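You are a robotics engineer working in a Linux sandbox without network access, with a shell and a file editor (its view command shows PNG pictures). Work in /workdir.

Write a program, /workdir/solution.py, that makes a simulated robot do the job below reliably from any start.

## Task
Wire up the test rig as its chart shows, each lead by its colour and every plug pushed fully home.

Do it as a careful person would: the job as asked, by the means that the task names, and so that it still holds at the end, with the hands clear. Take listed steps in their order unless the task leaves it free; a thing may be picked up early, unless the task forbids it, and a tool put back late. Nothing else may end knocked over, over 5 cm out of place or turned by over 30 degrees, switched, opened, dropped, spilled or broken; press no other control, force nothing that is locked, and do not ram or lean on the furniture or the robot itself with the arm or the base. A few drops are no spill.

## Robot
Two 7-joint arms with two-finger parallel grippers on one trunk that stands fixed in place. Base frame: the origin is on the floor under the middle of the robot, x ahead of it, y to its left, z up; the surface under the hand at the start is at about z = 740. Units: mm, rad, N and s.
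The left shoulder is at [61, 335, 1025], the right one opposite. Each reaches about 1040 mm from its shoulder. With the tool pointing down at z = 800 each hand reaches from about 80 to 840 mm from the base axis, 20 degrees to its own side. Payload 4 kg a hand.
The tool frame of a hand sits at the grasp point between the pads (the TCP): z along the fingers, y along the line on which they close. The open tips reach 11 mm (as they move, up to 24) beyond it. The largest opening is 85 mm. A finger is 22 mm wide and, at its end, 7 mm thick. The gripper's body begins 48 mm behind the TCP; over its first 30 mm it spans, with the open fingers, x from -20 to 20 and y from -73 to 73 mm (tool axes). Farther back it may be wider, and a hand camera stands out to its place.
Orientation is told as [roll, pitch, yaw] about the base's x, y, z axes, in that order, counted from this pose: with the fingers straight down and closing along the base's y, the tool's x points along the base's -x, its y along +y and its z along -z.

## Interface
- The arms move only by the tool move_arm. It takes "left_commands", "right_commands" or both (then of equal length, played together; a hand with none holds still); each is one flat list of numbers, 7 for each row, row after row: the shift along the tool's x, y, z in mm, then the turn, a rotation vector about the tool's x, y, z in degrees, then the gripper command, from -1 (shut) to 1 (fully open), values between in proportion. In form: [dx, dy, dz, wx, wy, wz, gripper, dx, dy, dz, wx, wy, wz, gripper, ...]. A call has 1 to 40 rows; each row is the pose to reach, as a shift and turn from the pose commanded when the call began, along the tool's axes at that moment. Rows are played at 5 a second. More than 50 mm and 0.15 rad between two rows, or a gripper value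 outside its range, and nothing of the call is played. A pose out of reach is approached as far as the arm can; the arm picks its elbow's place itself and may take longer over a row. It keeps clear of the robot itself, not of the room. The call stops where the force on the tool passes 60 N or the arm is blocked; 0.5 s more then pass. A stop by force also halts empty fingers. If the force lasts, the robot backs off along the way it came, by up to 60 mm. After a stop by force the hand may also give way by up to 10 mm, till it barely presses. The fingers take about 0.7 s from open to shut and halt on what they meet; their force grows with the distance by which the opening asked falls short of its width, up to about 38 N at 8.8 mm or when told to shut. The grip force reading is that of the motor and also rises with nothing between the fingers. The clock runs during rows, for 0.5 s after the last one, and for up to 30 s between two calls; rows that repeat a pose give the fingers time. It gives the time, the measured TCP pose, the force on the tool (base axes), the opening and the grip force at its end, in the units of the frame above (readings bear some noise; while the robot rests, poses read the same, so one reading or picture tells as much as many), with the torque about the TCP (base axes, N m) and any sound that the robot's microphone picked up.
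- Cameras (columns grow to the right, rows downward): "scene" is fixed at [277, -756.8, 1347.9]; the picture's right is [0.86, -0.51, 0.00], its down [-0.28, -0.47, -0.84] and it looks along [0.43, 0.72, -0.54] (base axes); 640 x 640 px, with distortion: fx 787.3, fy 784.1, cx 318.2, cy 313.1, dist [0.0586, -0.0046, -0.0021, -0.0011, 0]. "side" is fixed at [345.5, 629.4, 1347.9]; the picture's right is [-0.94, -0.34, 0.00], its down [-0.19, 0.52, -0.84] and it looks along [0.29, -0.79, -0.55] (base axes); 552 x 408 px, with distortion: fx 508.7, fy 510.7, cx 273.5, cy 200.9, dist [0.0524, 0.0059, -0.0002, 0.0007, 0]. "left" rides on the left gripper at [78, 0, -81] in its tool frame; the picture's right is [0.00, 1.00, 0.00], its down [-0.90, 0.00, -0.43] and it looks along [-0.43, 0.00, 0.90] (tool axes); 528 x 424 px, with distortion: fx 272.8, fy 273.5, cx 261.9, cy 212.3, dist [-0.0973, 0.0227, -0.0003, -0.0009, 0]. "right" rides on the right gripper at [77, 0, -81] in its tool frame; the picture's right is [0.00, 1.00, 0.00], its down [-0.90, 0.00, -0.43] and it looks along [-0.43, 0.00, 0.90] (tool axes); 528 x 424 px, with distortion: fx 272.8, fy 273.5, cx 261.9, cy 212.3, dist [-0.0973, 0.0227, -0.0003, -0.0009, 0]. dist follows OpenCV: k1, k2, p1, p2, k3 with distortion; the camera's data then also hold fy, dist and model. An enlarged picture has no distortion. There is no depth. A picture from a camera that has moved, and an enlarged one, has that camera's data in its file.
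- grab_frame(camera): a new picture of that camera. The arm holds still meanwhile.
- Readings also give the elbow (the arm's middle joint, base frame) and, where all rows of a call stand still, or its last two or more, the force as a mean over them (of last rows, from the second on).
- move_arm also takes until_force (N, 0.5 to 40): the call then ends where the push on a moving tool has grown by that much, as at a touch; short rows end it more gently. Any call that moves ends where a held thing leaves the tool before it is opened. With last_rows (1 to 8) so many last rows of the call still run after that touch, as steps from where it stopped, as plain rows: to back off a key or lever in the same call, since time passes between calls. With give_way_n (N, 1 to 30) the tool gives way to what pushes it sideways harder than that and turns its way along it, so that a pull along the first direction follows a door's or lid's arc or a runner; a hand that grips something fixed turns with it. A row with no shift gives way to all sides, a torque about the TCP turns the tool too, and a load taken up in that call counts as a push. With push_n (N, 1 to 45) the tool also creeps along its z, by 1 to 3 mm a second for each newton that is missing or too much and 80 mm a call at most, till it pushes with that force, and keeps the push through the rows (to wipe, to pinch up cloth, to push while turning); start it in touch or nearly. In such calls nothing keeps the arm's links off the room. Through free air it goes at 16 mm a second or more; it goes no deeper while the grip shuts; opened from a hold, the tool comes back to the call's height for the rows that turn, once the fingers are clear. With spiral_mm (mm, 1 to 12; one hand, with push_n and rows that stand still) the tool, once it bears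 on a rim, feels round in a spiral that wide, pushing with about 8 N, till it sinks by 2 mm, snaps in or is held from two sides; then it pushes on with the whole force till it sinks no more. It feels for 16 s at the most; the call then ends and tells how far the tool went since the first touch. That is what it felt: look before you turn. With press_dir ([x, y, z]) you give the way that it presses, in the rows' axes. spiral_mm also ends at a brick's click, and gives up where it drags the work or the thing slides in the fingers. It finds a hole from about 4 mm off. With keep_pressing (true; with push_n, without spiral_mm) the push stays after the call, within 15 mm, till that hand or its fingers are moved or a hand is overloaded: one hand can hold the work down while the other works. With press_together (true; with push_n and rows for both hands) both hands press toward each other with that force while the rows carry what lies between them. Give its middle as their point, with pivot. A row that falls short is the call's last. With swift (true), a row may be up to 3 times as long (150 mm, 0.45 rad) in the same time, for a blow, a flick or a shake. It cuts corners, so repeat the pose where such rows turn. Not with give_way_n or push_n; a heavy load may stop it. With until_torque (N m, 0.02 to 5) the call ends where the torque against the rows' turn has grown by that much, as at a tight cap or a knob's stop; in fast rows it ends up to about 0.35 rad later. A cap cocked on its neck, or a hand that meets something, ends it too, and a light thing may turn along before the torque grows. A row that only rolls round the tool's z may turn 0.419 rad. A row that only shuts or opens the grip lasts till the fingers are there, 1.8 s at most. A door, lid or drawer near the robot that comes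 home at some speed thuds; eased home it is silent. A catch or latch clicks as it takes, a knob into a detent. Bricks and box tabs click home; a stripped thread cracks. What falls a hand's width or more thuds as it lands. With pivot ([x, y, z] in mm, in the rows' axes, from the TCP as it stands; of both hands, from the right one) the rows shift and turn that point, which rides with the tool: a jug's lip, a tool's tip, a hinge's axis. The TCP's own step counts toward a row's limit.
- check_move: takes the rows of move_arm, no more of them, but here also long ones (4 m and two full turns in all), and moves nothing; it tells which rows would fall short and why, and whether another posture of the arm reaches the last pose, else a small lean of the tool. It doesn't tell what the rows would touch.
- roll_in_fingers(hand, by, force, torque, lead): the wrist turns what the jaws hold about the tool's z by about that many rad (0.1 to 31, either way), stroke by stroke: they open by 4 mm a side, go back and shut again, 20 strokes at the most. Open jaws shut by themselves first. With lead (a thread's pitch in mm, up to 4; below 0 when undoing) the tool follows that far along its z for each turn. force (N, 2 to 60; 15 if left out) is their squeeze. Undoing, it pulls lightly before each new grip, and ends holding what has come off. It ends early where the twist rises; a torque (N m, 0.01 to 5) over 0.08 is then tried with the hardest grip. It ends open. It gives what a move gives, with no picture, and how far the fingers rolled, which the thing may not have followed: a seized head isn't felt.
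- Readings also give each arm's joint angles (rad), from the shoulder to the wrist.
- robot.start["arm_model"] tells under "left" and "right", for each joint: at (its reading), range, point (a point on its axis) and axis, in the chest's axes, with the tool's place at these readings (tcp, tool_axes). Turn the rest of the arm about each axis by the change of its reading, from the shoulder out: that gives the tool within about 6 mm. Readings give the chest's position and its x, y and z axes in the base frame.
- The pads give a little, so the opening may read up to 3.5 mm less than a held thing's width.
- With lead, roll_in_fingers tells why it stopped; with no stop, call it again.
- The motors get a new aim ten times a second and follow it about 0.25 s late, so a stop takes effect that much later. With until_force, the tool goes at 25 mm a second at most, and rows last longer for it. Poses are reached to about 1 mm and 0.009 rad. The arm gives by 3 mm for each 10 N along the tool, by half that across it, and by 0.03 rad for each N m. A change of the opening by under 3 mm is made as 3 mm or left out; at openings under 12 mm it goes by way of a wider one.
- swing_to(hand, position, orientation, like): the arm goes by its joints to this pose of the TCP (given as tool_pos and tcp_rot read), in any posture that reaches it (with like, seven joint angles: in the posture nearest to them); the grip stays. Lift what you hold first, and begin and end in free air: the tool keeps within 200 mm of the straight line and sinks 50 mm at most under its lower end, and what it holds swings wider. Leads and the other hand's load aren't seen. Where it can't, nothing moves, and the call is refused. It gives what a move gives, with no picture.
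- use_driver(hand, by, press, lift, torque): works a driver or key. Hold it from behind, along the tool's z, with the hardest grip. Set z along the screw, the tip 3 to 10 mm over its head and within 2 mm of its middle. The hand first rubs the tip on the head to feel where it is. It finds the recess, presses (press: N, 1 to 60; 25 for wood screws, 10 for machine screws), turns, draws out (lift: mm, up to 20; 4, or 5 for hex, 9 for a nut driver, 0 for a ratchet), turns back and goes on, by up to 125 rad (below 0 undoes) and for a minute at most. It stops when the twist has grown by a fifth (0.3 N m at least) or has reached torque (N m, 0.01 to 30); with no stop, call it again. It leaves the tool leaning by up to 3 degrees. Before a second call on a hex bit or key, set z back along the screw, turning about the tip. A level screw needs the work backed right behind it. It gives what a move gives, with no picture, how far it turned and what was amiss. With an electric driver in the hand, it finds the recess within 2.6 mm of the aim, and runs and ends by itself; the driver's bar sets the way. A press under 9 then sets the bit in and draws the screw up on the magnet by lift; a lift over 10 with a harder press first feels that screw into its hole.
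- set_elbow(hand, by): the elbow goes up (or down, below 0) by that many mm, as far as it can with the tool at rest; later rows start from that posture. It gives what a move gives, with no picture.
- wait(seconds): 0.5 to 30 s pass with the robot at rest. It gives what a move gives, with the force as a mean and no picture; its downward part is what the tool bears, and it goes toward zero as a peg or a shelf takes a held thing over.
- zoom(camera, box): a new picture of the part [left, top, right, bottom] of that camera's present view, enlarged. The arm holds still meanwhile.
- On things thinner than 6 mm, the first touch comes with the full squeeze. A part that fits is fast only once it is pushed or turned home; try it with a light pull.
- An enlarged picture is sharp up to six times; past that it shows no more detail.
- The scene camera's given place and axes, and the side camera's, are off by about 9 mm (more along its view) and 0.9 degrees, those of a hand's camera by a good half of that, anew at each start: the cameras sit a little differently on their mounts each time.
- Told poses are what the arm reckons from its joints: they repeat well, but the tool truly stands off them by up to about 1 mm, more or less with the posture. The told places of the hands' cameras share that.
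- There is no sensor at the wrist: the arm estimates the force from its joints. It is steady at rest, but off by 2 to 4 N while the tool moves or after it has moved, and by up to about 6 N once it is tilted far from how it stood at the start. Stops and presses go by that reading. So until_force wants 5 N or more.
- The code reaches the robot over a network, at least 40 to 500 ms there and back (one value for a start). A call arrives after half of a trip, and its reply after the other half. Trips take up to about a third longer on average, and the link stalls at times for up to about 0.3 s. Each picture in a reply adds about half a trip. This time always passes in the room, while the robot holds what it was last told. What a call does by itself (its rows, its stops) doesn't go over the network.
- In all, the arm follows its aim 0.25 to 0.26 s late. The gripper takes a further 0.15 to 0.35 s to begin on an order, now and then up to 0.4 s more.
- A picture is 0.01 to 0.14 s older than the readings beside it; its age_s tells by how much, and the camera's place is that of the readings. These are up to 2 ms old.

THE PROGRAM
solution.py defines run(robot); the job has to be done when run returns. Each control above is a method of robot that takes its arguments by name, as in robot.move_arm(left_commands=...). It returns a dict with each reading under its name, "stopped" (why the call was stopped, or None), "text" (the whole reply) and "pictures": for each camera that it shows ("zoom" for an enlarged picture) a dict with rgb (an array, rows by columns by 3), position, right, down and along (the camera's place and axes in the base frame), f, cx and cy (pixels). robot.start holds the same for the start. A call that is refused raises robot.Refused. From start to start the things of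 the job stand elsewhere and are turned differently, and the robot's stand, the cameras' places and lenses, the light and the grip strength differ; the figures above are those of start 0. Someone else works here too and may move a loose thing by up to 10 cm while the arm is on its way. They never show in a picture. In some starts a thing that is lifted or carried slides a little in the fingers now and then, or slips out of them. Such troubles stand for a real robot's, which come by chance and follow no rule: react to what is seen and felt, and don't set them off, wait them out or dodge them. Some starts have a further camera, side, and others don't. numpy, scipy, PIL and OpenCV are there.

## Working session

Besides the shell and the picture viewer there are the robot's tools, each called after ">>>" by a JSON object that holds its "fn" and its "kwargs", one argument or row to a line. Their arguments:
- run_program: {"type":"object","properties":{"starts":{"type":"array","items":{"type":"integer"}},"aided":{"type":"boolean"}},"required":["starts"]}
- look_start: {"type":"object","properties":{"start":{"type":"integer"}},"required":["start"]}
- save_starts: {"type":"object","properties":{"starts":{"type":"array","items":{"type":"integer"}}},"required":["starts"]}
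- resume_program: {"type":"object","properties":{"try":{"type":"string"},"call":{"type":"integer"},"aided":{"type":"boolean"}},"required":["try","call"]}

Start 0 reads:
time_s: 0.0
left_tool_pos: [449.6, 95.6, 1045.0]
left_tcp_rot: [0.0, 0.0, 0.002]
left_ft_force: [0.0, 0.0, 0.0]
left_wrist_torque: [0.0, 0.0, 0.0]
left_grip_width: 85.1
left_gripper_force: 0.0
left_joint angles: [0.206, 0.405, -0.506, 1.405, 0.195, 1.381, 2.426]
left_elbow: [221.1, 303.0, 1413.0]
right_tool_pos: [437.4, -322.9, 1091.2]
right_tcp_rot: [0.0, -0.002, 0.0]
right_ft_force: [0.0, 0.0, 0.0]
right_wrist_torque: [0.0, 0.0, 0.0]
right_grip_width: 85.1
right_gripper_force: 0.1
right_joint angles: [-0.913, 0.553, -1.548, 1.515, 0.553, 1.604, 2.532]
right_elbow: [182.9, -508.1, 1386.2]
chest position: [-0.0, 0.2, 1024.9]
chest axes: [[1.0, 0.0004, 0.0], [-0.0004, 1.0, 0.0], [0.0, 0.0, 1.0]]
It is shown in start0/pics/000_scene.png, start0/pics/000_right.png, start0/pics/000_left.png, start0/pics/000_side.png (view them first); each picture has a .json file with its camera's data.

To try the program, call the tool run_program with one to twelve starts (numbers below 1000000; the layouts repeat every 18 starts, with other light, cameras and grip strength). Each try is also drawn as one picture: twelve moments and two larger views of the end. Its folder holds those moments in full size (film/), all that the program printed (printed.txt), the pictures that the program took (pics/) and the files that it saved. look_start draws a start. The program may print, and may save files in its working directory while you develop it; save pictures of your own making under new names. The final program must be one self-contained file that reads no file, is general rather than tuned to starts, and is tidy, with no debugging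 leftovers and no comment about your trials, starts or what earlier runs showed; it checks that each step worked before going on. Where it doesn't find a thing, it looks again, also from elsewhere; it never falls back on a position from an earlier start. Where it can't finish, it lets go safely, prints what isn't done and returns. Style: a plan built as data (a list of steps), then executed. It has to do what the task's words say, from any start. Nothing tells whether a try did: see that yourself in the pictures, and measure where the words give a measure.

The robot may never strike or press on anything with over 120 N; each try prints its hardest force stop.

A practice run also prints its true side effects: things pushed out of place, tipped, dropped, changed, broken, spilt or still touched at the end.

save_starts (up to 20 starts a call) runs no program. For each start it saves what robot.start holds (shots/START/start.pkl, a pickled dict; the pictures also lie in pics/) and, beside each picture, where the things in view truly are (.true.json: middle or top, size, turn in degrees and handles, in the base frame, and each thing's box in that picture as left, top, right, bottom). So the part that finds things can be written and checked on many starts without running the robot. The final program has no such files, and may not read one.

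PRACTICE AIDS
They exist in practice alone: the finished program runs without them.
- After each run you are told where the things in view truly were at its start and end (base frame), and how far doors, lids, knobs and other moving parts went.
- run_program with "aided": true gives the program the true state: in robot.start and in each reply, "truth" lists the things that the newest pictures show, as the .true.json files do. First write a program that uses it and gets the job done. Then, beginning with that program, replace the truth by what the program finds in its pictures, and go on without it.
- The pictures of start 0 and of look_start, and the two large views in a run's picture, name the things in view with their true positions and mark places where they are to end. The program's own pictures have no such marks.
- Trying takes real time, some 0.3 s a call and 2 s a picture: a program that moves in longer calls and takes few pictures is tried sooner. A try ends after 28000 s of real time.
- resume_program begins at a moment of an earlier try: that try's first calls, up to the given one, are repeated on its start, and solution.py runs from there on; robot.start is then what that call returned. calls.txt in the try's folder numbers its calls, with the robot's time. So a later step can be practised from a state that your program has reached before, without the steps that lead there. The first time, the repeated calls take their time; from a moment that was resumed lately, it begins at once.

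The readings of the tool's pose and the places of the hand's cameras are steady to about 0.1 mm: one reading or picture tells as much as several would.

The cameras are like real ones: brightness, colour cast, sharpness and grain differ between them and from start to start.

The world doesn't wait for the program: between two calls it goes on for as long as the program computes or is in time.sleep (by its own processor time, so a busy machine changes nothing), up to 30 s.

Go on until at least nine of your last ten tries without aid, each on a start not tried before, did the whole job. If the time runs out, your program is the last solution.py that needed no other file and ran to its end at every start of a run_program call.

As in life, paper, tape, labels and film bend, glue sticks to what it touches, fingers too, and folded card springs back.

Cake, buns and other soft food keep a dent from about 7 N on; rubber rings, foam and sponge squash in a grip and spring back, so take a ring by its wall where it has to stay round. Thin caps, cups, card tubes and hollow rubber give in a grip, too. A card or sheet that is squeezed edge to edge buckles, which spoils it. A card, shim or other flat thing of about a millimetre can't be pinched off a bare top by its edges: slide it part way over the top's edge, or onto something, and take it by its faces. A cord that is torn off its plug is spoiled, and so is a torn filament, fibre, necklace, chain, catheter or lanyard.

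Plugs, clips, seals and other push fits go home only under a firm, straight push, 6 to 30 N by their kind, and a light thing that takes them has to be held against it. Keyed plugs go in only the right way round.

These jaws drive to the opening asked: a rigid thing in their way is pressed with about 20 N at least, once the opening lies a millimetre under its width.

```bash
cd /workdir; ls -laR . | head -50; cat start0/pics/*.json; nproc; free -g; python3 -c "import cv2,scipy,numpy,sys;print(cv2.__version__,scipy.__version__,numpy.__version__,sys.version)"
```

```text
.:
total 16
drwxr-xr-x  4 agent agent 4096 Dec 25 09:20 .
drwxr-xr-x 22 root  root  4096 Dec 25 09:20 ..
drwxr-xr-x  2 agent agent 4096 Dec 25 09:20 pics
drwxr-xr-x  3 agent agent 4096 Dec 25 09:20 start0

./pics:
total 8
drwxr-xr-x 2 agent agent 4096 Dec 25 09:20 .
drwxr-xr-x 4 agent agent 4096 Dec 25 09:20 ..

./start0:
total 12
drwxr-xr-x 3 agent agent 4096 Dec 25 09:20 .
drwxr-xr-x 4 agent agent 4096 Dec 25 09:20 ..
drwxr-xr-x 2 agent agent 4096 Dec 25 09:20 pics

./start0/pics:
total 1392
drwxr-xr-x 2 agent agent   4096 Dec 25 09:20 .
drwxr-xr-x 3 agent agent   4096 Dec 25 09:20 ..
-rw-r--r-- 1 agent agent    273 Jan  1  1970 000_left.json
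-rw-r--r-- 1 agent agent 331165 Jan  1  1970 000_left.png
-rw-r--r-- 1 agent agent    270 Jan  1  1970 000_right.json
-rw-r--r-- 1 agent agent 277546 Jan  1  1970 000_right.png
-rw-r--r-- 1 agent agent    275 Jan  1  1970 000_scene.json
-rw-r--r-- 1 agent agent 482137 Jan  1  1970 000_scene.png
-rw-r--r-- 1 agent agent    275 Jan  1  1970 000_side.json
-rw-r--r-- 1 agent agent 305372 Jan  1  1970 000_side.png
{"position": [372.1, 95.3, 1127.2], "right": [-0.0017, 1.0, -0.0005], "down": [0.9026, 0.0017, 0.4305], "along": [0.4305, 0.0004, -0.9026], "f": 272.8, "cx": 261.9, "cy": 212.3, "fy": 273.5, "dist": [-0.0973, 0.0227, -0.0003, -0.0009, 0], "model": "radial", "age_s": 0.029}{"position": [359.7, -323.5, 1172.4], "right": [-0.0004, 1.0, -0.0001], "down": [0.9019, 0.0005, 0.432], "along": [0.432, 0.0, -0.9019], "f": 272.8, "cx": 261.9, "cy": 212.3, "fy": 273.5, "dist": [-0.0973, 0.0227, -0.0003, -0.0009, 0], "model": "radial", "age_s": 0.043}{"position": [277.0, -756.8, 1347.9], "right": [0.8575, -0.5146, 0.0], "down": [-0.279, -0.465, -0.8402], "along": [0.4323, 0.7204, -0.5423], "f": 787.3, "cx": 318.2, "cy": 313.1, "fy": 784.1, "dist": [0.0586, -0.0046, -0.0021, -0.0011, 0], "model": "radial", "age_s": 0.024}{"position": [345.5, 629.4, 1347.9], "right": [-0.9392, -0.3434, 0.0], "down": [-0.1884, 0.5153, -0.8361], "along": [0.2871, -0.7852, -0.5486], "f": 508.7, "cx": 273.5, "cy": 200.9, "fy": 510.7, "dist": [0.0524, 0.0059, -0.0002, 0.0007, 0], "model": "radial", "age_s": 0.038}2
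               total        used        free      shared  buff/cache   available
Mem:               3           0           3           0           0           3
Swap:              0           0           0
4.12.0 1.16.1 2.3.5 3.13.15 (main, Aug  5 2026, 12:25:43) [GCC 15.3.0]
```

View /workdir/start0/pics/000_scene.png

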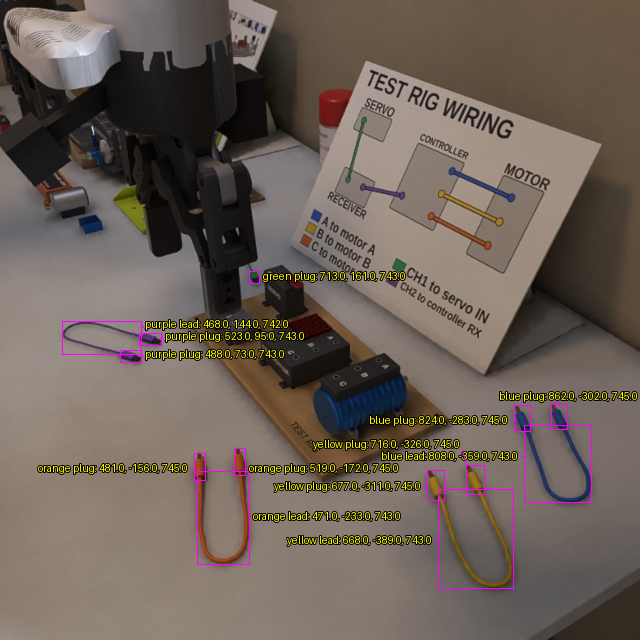

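View /workdir/start0/pics/000_right.png

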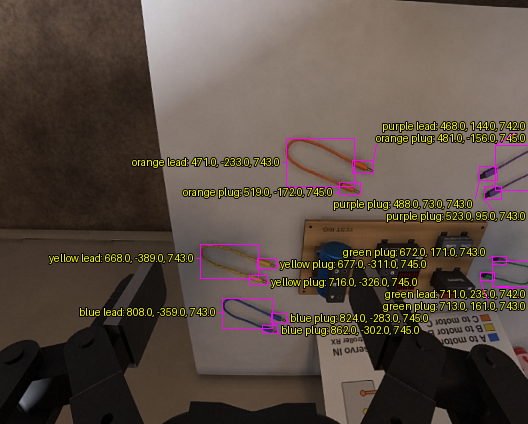

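View /workdir/start0/pics/000_left.png

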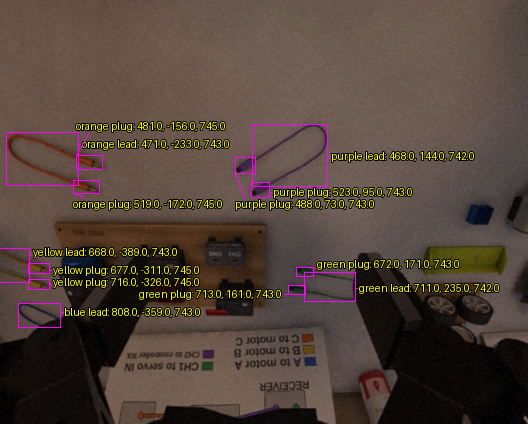

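View /workdir/start0/pics/000_side.png

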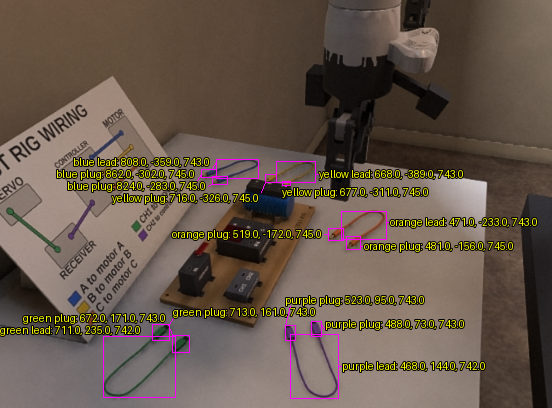

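>>> {"fn": "save_starts", "kwargs": {
  "starts": [0,1,2,3,4,5,6,7,8,9,10,11,12,13,14,15,16,17]
}}

```text
shots/0: start.pkl, pics/000_scene.true.json, pics/000_right.true.json, pics/000_left.true.json, pics/000_side.true.json
shots/1: start.pkl, pics/000_scene.true.json, pics/000_right.true.json, pics/000_left.true.json, pics/000_side.true.json
shots/2: start.pkl, pics/000_scene.true.json, pics/000_right.true.json, pics/000_left.true.json, pics/000_side.true.json
shots/3: start.pkl, pics/000_scene.true.json, pics/000_right.true.json, pics/000_left.true.json, pics/000_side.true.json
shots/4: start.pkl, pics/000_scene.true.json, pics/000_right.true.json, pics/000_left.true.json, pics/000_side.true.json
shots/5: start.pkl, pics/000_scene.true.json, pics/000_right.true.json, pics/000_left.true.json, pics/000_side.true.json
shots/6: start.pkl, pics/000_scene.true.json, pics/000_right.true.json, pics/000_left.true.json, pics/000_side.true.json
shots/7: start.pkl, pics/000_scene.true.json, pics/000_right.true.json, pics/000_left.true.json, pics/000_side.true.json
shots/8: start.pkl, pics/000_scene.true.json, pics/000_right.true.json, pics/000_left.true.json, pics/000_side.true.json
shots/9: start.pkl, pics/000_scene.true.json, pics/000_right.true.json, pics/000_left.true.json, pics/000_side.true.json
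shots/10: start.pkl, pics/000_scene.true.json, pics/000_right.true.json, pics/000_left.true.json, pics/000_side.true.json
shots/11: start.pkl, pics/000_scene.true.json, pics/000_right.true.json, pics/000_left.true.json, pics/000_side.true.json
shots/12: start.pkl, pics/000_scene.true.json, pics/000_right.true.json, pics/000_left.true.json, pics/000_side.true.json
shots/13: start.pkl, pics/000_scene.true.json, pics/000_right.true.json, pics/000_left.true.json, pics/000_side.true.json
shots/14: start.pkl, pics/000_scene.true.json, pics/000_right.true.json, pics/000_left.true.json, pics/000_side.true.json
shots/15: start.pkl, pics/000_scene.true.json, pics/000_right.true.json, pics/000_left.true.json, pics/000_side.true.json
shots/16: start.pkl, pics/000_scene.true.json, pics/000_right.true.json, pics/000_left.true.json, pics/000_side.true.json
shots/17: start.pkl, pics/000_scene.true.json, pics/000_right.true.json, pics/000_left.true.json, pics/000_side.true.json
```

```bash
cd /workdir; ls shots/0 shots/0/pics; cat shots/0/pics/000_scene.true.json; echo; python3 -c "
import pickle
s=pickle.load(open('shots/0/start.pkl','rb'))
for k,v in s.items():
    if k=='pictures':
        for c,p in v.items(): print(c,{a:(b if a!='rgb' else b.shape) for a,b in p.items()})
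    else: print(k,repr(v))
"; pip list 2>/dev/null; fc-list | head
```

```text
shots/0:
pics
start.pkl

shots/0/pics:
000_left.json
000_left.png
000_left.true.json
000_right.json
000_right.png
000_right.true.json
000_scene.json
000_scene.png
000_scene.true.json
000_side.json
000_side.png
000_side.true.json
{"time_s": 0.0, "things": [{"name": "blue lead", "centre": [808.0, -359.0, 743.0], "corners": [[772.0, -389.0, 742.0], [799.0, -402.0, 742.0], [853.0, -318.0, 745.0], [816.0, -299.0, 745.0]], "top_z": 746.0, "box": [524, 425, 591, 502]}, {"name": "blue plug", "centre": [824.0, -283.0, 745.0], "size": [10.0, 10.0, 37.0], "yaw": -27.0, "tilt": 90, "foot_top_z": [740.0, 750.0], "box": [514, 405, 530, 431]}, {"name": "blue plug", "centre": [862.0, -302.0, 745.0], "size": [10.0, 10.0, 37.0], "yaw": -27.0, "tilt": 90, "foot_top_z": [740.0, 750.0], "box": [551, 404, 567, 429]}, {"name": "yellow lead", "centre": [668.0, -389.0, 743.0], "corners": [[638.0, -427.0, 742.0], [663.0, -436.0, 742.0], [709.0, -344.0, 745.0], [670.0, -328.0, 745.0]], "top_z": 746.0, "box": [438, 489, 513, 588]}, {"name": "yellow plug", "centre": [677.0, -311.0, 745.0], "size": [10.0, 10.0, 37.0], "yaw": -22.0, "tilt": 90, "foot_top_z": [740.0, 750.0], "box": [427, 470, 444, 500]}, {"name": "yellow plug", "centre": [716.0, -326.0, 745.0], "size": [10.0, 10.0, 37.0], "yaw": -22.0, "tilt": 90, "foot_top_z": [740.0, 750.0], "box": [466, 465, 484, 494]}, {"name": "orange lead", "centre": [471.0, -233.0, 743.0], "corners": [[441.0, -271.0, 742.0], [466.0, -281.0, 742.0], [512.0, -189.0, 745.0], [474.0, -173.0, 745.0]], "top_z": 746.0, "box": [197, 471, 249, 564]}, {"name": "orange plug", "centre": [481.0, -156.0, 745.0], "size": [10.0, 10.0, 37.0], "yaw": -23.0, "tilt": 90, "foot_top_z": [740.0, 750.0], "box":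 [194, 453, 205, 480]}, {"name": "orange plug", "centre": [519.0, -172.0, 745.0], "size": [10.0, 10.0, 37.0], "yaw": -23.0, "tilt": 90, "foot_top_z": [740.0, 750.0], "box": [234, 448, 245, 475]}, {"name": "green lead", "centre": [711.0, 235.0, 742.0], "corners": [[676.0, 185.0, 743.0], [717.0, 175.0, 743.0], [737.0, 272.0, 742.0], [706.0, 278.0, 742.0]], "top_z": 744.0}, {"name": "green plug", "centre": [672.0, 171.0, 743.0], "size": [11.0, 7.0, 28.0], "yaw": -14.0, "tilt": 90, "foot_top_z": [740.0, 747.0]}, {"name": "green plug", "centre": [713.0, 161.0, 743.0], "size": [11.0, 7.0, 28.0], "yaw": -14.0, "tilt": 90, "foot_top_z": [740.0, 747.0], "box": [249, 271, 259, 283]}, {"name": "purple lead", "centre": [468.0, 144.0, 742.0], "corners": [[430.0, 172.0, 741.0], [480.0, 85.0, 743.0], [516.0, 107.0, 743.0], [456.0, 187.0, 741.0]], "top_z": 744.0, "box": [62, 321, 141, 354]}, {"name": "purple plug", "centre": [488.0, 73.0, 743.0], "size": [11.0, 7.0, 28.0], "yaw": 32.0, "tilt": 90, "foot_top_z": [740.0, 747.0], "box": [120, 350, 141, 362]}, {"name": "purple plug", "centre": [523.0, 95.0, 743.0], "size": [11.0, 7.0, 28.0], "yaw": 32.0, "tilt": 90, "foot_top_z": [740.0, 747.0], "box": [139, 333, 161, 345]}]}
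stopped None
text 'time_s: 0.0\nleft_tool_pos: [449.6, 95.6, 1045.0]\nleft_tcp_rot: [0.0, 0.0, 0.002]\nleft_ft_force: [0.0, 0.0, 0.0]\nleft_wrist_torque: [0.0, 0.0, 0.0]\nleft_grip_width: 85.1\nleft_gripper_force: 0.0\nleft_joint angles: [0.206, 0.405, -0.506, 1.405, 0.195, 1.381, 2.426]\nleft_elbow: [221.1, 303.0, 1413.0]\nright_tool_pos: [437.4, -322.9, 1091.2]\nright_tcp_rot: [0.0, -0.002, 0.0]\nright_ft_force: [0.0, 0.0, 0.0]\nright_wrist_torque: [0.0, 0.0, 0.0]\nright_grip_width: 85.1\nright_gripper_force: 0.1\nright_joint angles: [-0.913, 0.553, -1.548, 1.515, 0.553, 1.604, 2.532]\nright_elbow: [182.9, -508.1, 1386.2]\nchest position: [-0.0, 0.2, 1024.9]\nchest axes: [[1.0, 0.0004, 0.0], [-0.0004, 1.0, 0.0], [0.0, 0.0, 1.0]]'
time_s 0.0
left_tool_pos [449.6, 95.6, 1045.0]
left_tcp_rot [0.0, 0.0, 0.002]
left_ft_force [0.0, 0.0, 0.0]
left_wrist_torque [0.0, 0.0, 0.0]
left_grip_width 85.1
left_gripper_force 0.0
left_joint angles [0.206, 0.405, -0.506, 1.405, 0.195, 1.381, 2.426]
left_elbow [221.1, 303.0, 1413.0]
right_tool_pos [437.4, -322.9, 1091.2]
right_tcp_rot [0.0, -0.002, 0.0]
right_ft_force [0.0, 0.0, 0.0]
right_wrist_torque [0.0, 0.0, 0.0]
right_grip_width 85.1
right_gripper_force 0.1
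right_joint angles [-0.913, 0.553, -1.548, 1.515, 0.553, 1.604, 2.532]
right_elbow [182.9, -508.1, 1386.2]
chest position [-0.0, 0.2, 1024.9]
chest axes [[1.0, 0.0004, 0.0], [-0.0004, 1.0, 0.0], [0.0, 0.0, 1.0]]
scene {'position': array([ 277. , -756.8, 1347.9]), 'right': array([ 0.8575, -0.5146,  0.    ]), 'down': array([-0.279 , -0.465 , -0.8402]), 'along': array([ 0.4323,  0.7204, -0.5423]), 'f': 787.3, 'cx': 318.2, 'cy': 313.1, 'fy': 784.1, 'dist': array([ 0.0586, -0.0046, -0.0021, -0.0011,  0.    ]), 'model': 'radial', 'age_s': 0.024, 'rgb': (640, 640, 3)}
right {'position': array([ 359.7, -323.5, 1172.4]), 'right': array([-4.e-04,  1.e+00, -1.e-04]), 'down': array([9.019e-01, 5.000e-04, 4.320e-01]), 'along': array([ 0.432 ,  0.    , -0.9019]), 'f': 272.8, 'cx': 261.9, 'cy': 212.3, 'fy': 273.5, 'dist': array([-0.0973,  0.0227, -0.0003, -0.0009,  0.    ]), 'model': 'radial', 'age_s': 0.043, 'rgb': (424, 528, 3)}
left {'position': array([ 372.1,   95.3, 1127.2]), 'right': array([-1.7e-03,  1.0e+00, -5.0e-04]), 'down': array([0.9026, 0.0017, 0.4305]), 'along': array([ 4.305e-01,  4.000e-04, -9.026e-01]), 'f': 272.8, 'cx': 261.9, 'cy': 212.3, 'fy': 273.5, 'dist': array([-0.0973,  0.0227, -0.0003, -0.0009,  0.    ]), 'model': 'radial', 'age_s': 0.029, 'rgb': (424, 528, 3)}
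side {'position': array([ 345.5,  629.4, 1347.9]), 'right': array([-0.9392, -0.3434,  0.    ]), 'down': array([-0.1884,  0.5153, -0.8361]), 'along': array([ 0.2871, -0.7852, -0.5486]), 'f': 508.7, 'cx': 273.5, 'cy': 200.9, 'fy': 510.7, 'dist': array([ 0.0524,  0.0059, -0.0002,  0.0007,  0.    ]), 'model': 'radial', 'age_s': 0.038, 'rgb': (408, 552, 3)}
arm_model {'left': {'at': [0.20577, 0.40474, -0.5058, 1.40586, 0.1953, 1.38038, 2.42671], 'range': [[-3.05433, 3.05433], [-2.19911, 2.19911], [-3.05433, 3.05433], [0.03491, 2.53073], [-3.05433, 3.05433], [-2.04204, 2.04204], [-3.05433, 3.05433]], 'point': [[60.0, 330.0, -128.4], [61.1, 335.3, 0.0], [143.5, 324.6, 193.4], [220.7, 302.8, 388.0], [371.4, 163.8, 349.8], [449.9, 95.6, 329.8], [449.9, 95.4, 162.4]], 'axis': [[0.0, 0.0, -1.0], [0.2043, 0.9789, 0.0], [0.3855, -0.0805, 0.9192], [0.6147, 0.7654, -0.1908], [0.7421, -0.6431, -0.1889], [0.6549, 0.7557, -0.0002], [0.0002, -0.0004, -1.0]], 'slides': [False, False, False, False, False, False, False], 'tcp': [449.9, 95.3, 20.3], 'tool_axes': [[-1.0, -0.0008, -0.0002], [-0.0008, 1.0, -0.0004], [0.0002, -0.0004, -1.0]]}, 'right': {'at': [-0.91316, 0.55292, -1.54828, 1.51547, 0.55414, 1.60483, 2.53177], 'range': [[-3.05433, 3.05433], [-2.19911, 2.19911], [-3.05433, 3.05433], [0.03491, 2.53073], [-3.05433, 3.05433], [-2.04204, 2.04204], [-3.05433, 3.05433]], 'point': [[60.0, -330.0, -128.4], [55.7, -333.3, 0.0], [118.2, -424.6, 179.0], [182.6, -507.7, 361.4], [350.2, -384.1, 372.1], [436.9, -323.4, 375.8], [437.1, -323.2, 208.4]], 'axis': [[0.0, 0.0, 1.0], [0.7914, 0.6112, 0.0], [-0.321, 0.4157, -0.851], [-0.5022, 0.6871, 0.5251], [-0.8195, -0.572, -0.0353], [-0.5723, 0.82, -0.0009], [-0.0016, -0.0001, 1.0]], 'slides': [False, False, False, False, False, False, False], 'tcp':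 [437.3, -323.2, 66.3], 'tool_axes': [[-1.0, 0.0004, -0.0016], [0.0004, 1.0, 0.0001], [0.0016, 0.0001, -1.0]]}}bash: fc-list: command not found
```

```bash
cd /workdir; mkdir -p tmp; python3 -c "
import pickle,numpy as np,cv2
for g in range(3):
    ims=[]
    for i in range(g*6,g*6+6):
        s=pickle.load(open(f'shots/{i}/start.pkl','rb'))
        im=s['pictures']['scene']['rgb'][:,:,::-1].copy()
        print(i,{c:p['rgb'].shape for c,p in s['pictures'].items()},s['left_tool_pos'],s['right_tool_pos'],s['chest position'])
        im=cv2.resize(im,(640,640));cv2.putText(im,str(i),(10,30),0,1,(0,255,0),2)
        ims.append(im)
    cv2.imwrite(f'tmp/m{g}.png',np.vstack([np.hstack(ims[:3]),np.hstack(ims[3:])]))
"
```

```text
0 {'scene': (640, 640, 3), 'right': (424, 528, 3), 'left': (424, 528, 3), 'side': (408, 552, 3)} [449.6, 95.6, 1045.0] [437.4, -322.9, 1091.2] [-0.0, 0.2, 1024.9]
1 {'scene': (640, 640, 3), 'right': (424, 528, 3), 'left': (424, 528, 3), 'side': (408, 552, 3)} [440.4, 132.4, 1050.3] [478.6, -257.5, 1067.2] [-0.0, -0.1, 1024.9]
2 {'scene': (640, 640, 3), 'right': (424, 528, 3), 'left': (424, 528, 3), 'side': (408, 552, 3)} [440.3, 131.6, 1088.9] [392.9, -239.6, 1107.9] [-0.1, 0.1, 1024.7]
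3 {'scene': (640, 640, 3), 'right': (424, 528, 3), 'left': (424, 528, 3), 'side': (408, 552, 3)} [445.7, 113.2, 1112.9] [410.3, -208.2, 1088.7] [-0.1, 0.0, 1024.8]
4 {'scene': (640, 640, 3), 'right': (424, 528, 3), 'left': (424, 528, 3), 'side': (408, 552, 3)} [508.9, 189.5, 1020.7] [486.0, -243.7, 1048.2] [0.1, 0.2, 1024.9]
5 {'scene': (640, 640, 3), 'right': (424, 528, 3), 'left': (424, 528, 3), 'side': (408, 552, 3)} [453.3, 77.4, 1030.8] [475.7, -261.7, 1027.9] [-0.0, 0.1, 1024.9]
6 {'scene': (640, 640, 3), 'right': (424, 528, 3), 'left': (424, 528, 3), 'side': (408, 552, 3)} [507.5, 194.1, 1050.1] [433.0, -154.8, 1054.7] [0.2, -0.0, 1024.9]
7 {'scene': (640, 640, 3), 'right': (424, 528, 3), 'left': (424, 528, 3), 'side': (408, 552, 3)} [441.1, 131.7, 1105.2] [453.2, -300.3, 1061.1] [-0.0, -0.1, 1024.8]
8 {'scene': (640, 640, 3), 'right': (424, 528, 3), 'left': (424, 528, 3), 'side': (408, 552, 3)} [418.9, 188.9, 1071.0] [499.4, -214.1, 1005.9] [0.1, -0.1, 1024.8]
9 {'scene': (640, 640, 3), 'right': (424, 528, 3), 'left': (424, 528, 3), 'side': (408, 552, 3)} [434.7, 150.3, 1096.9] [454.5, -297.1, 1091.3] [0.1, 0.1, 1024.6]
10 {'scene': (640, 640, 3), 'right': (424, 528, 3), 'left': (424, 528, 3), 'side': (408, 552, 3)} [498.2, 217.8, 1038.1] [504.9, -200.6, 1050.8] [0.1, -0.1, 1024.8]
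11 {'scene': (640, 640, 3), 'right': (424, 528, 3), 'left': (424, 528, 3), 'side': (408, 552, 3)} [451.6, 87.7, 1111.6] [409.8, -209.4, 1079.3] [-0.2, -0.2, 1024.7]
12 {'scene': (640, 640, 3), 'right': (424, 528, 3), 'left': (424, 528, 3), 'side': (408, 552, 3)} [417.8, 192.5, 1071.9] [497.8, -216.3, 1009.1] [-0.1, 0.1, 1024.9]
13 {'scene': (640, 640, 3), 'right': (424, 528, 3), 'left': (424, 528, 3), 'side': (408, 552, 3)} [452.8, 76.2, 1108.5] [512.1, -362.2, 1030.6] [-0.0, 0.0, 1024.9]
14 {'scene': (640, 640, 3), 'right': (424, 528, 3), 'left': (424, 528, 3), 'side': (408, 552, 3)} [448.1, 102.5, 1074.0] [501.0, -401.7, 1026.4] [0.1, -0.1, 1025.0]
15 {'scene': (640, 640, 3), 'right': (424, 528, 3), 'left': (424, 528, 3), 'side': (408, 552, 3)} [441.2, 128.9, 1111.2] [386.2, -249.7, 1110.8] [-0.0, -0.1, 1024.7]
16 {'scene': (640, 640, 3), 'right': (424, 528, 3), 'left': (424, 528, 3), 'side': (408, 552, 3)} [495.3, 223.5, 1066.0] [500.0, -213.0, 1007.1] [0.2, 0.0, 1024.7]
17 {'scene': (640, 640, 3), 'right': (424, 528, 3), 'left': (424, 528, 3), 'side': (408, 552, 3)} [422.2, 182.4, 1088.7] [483.3, -249.0, 1026.4] [-0.1, 0.0, 1024.8]
```

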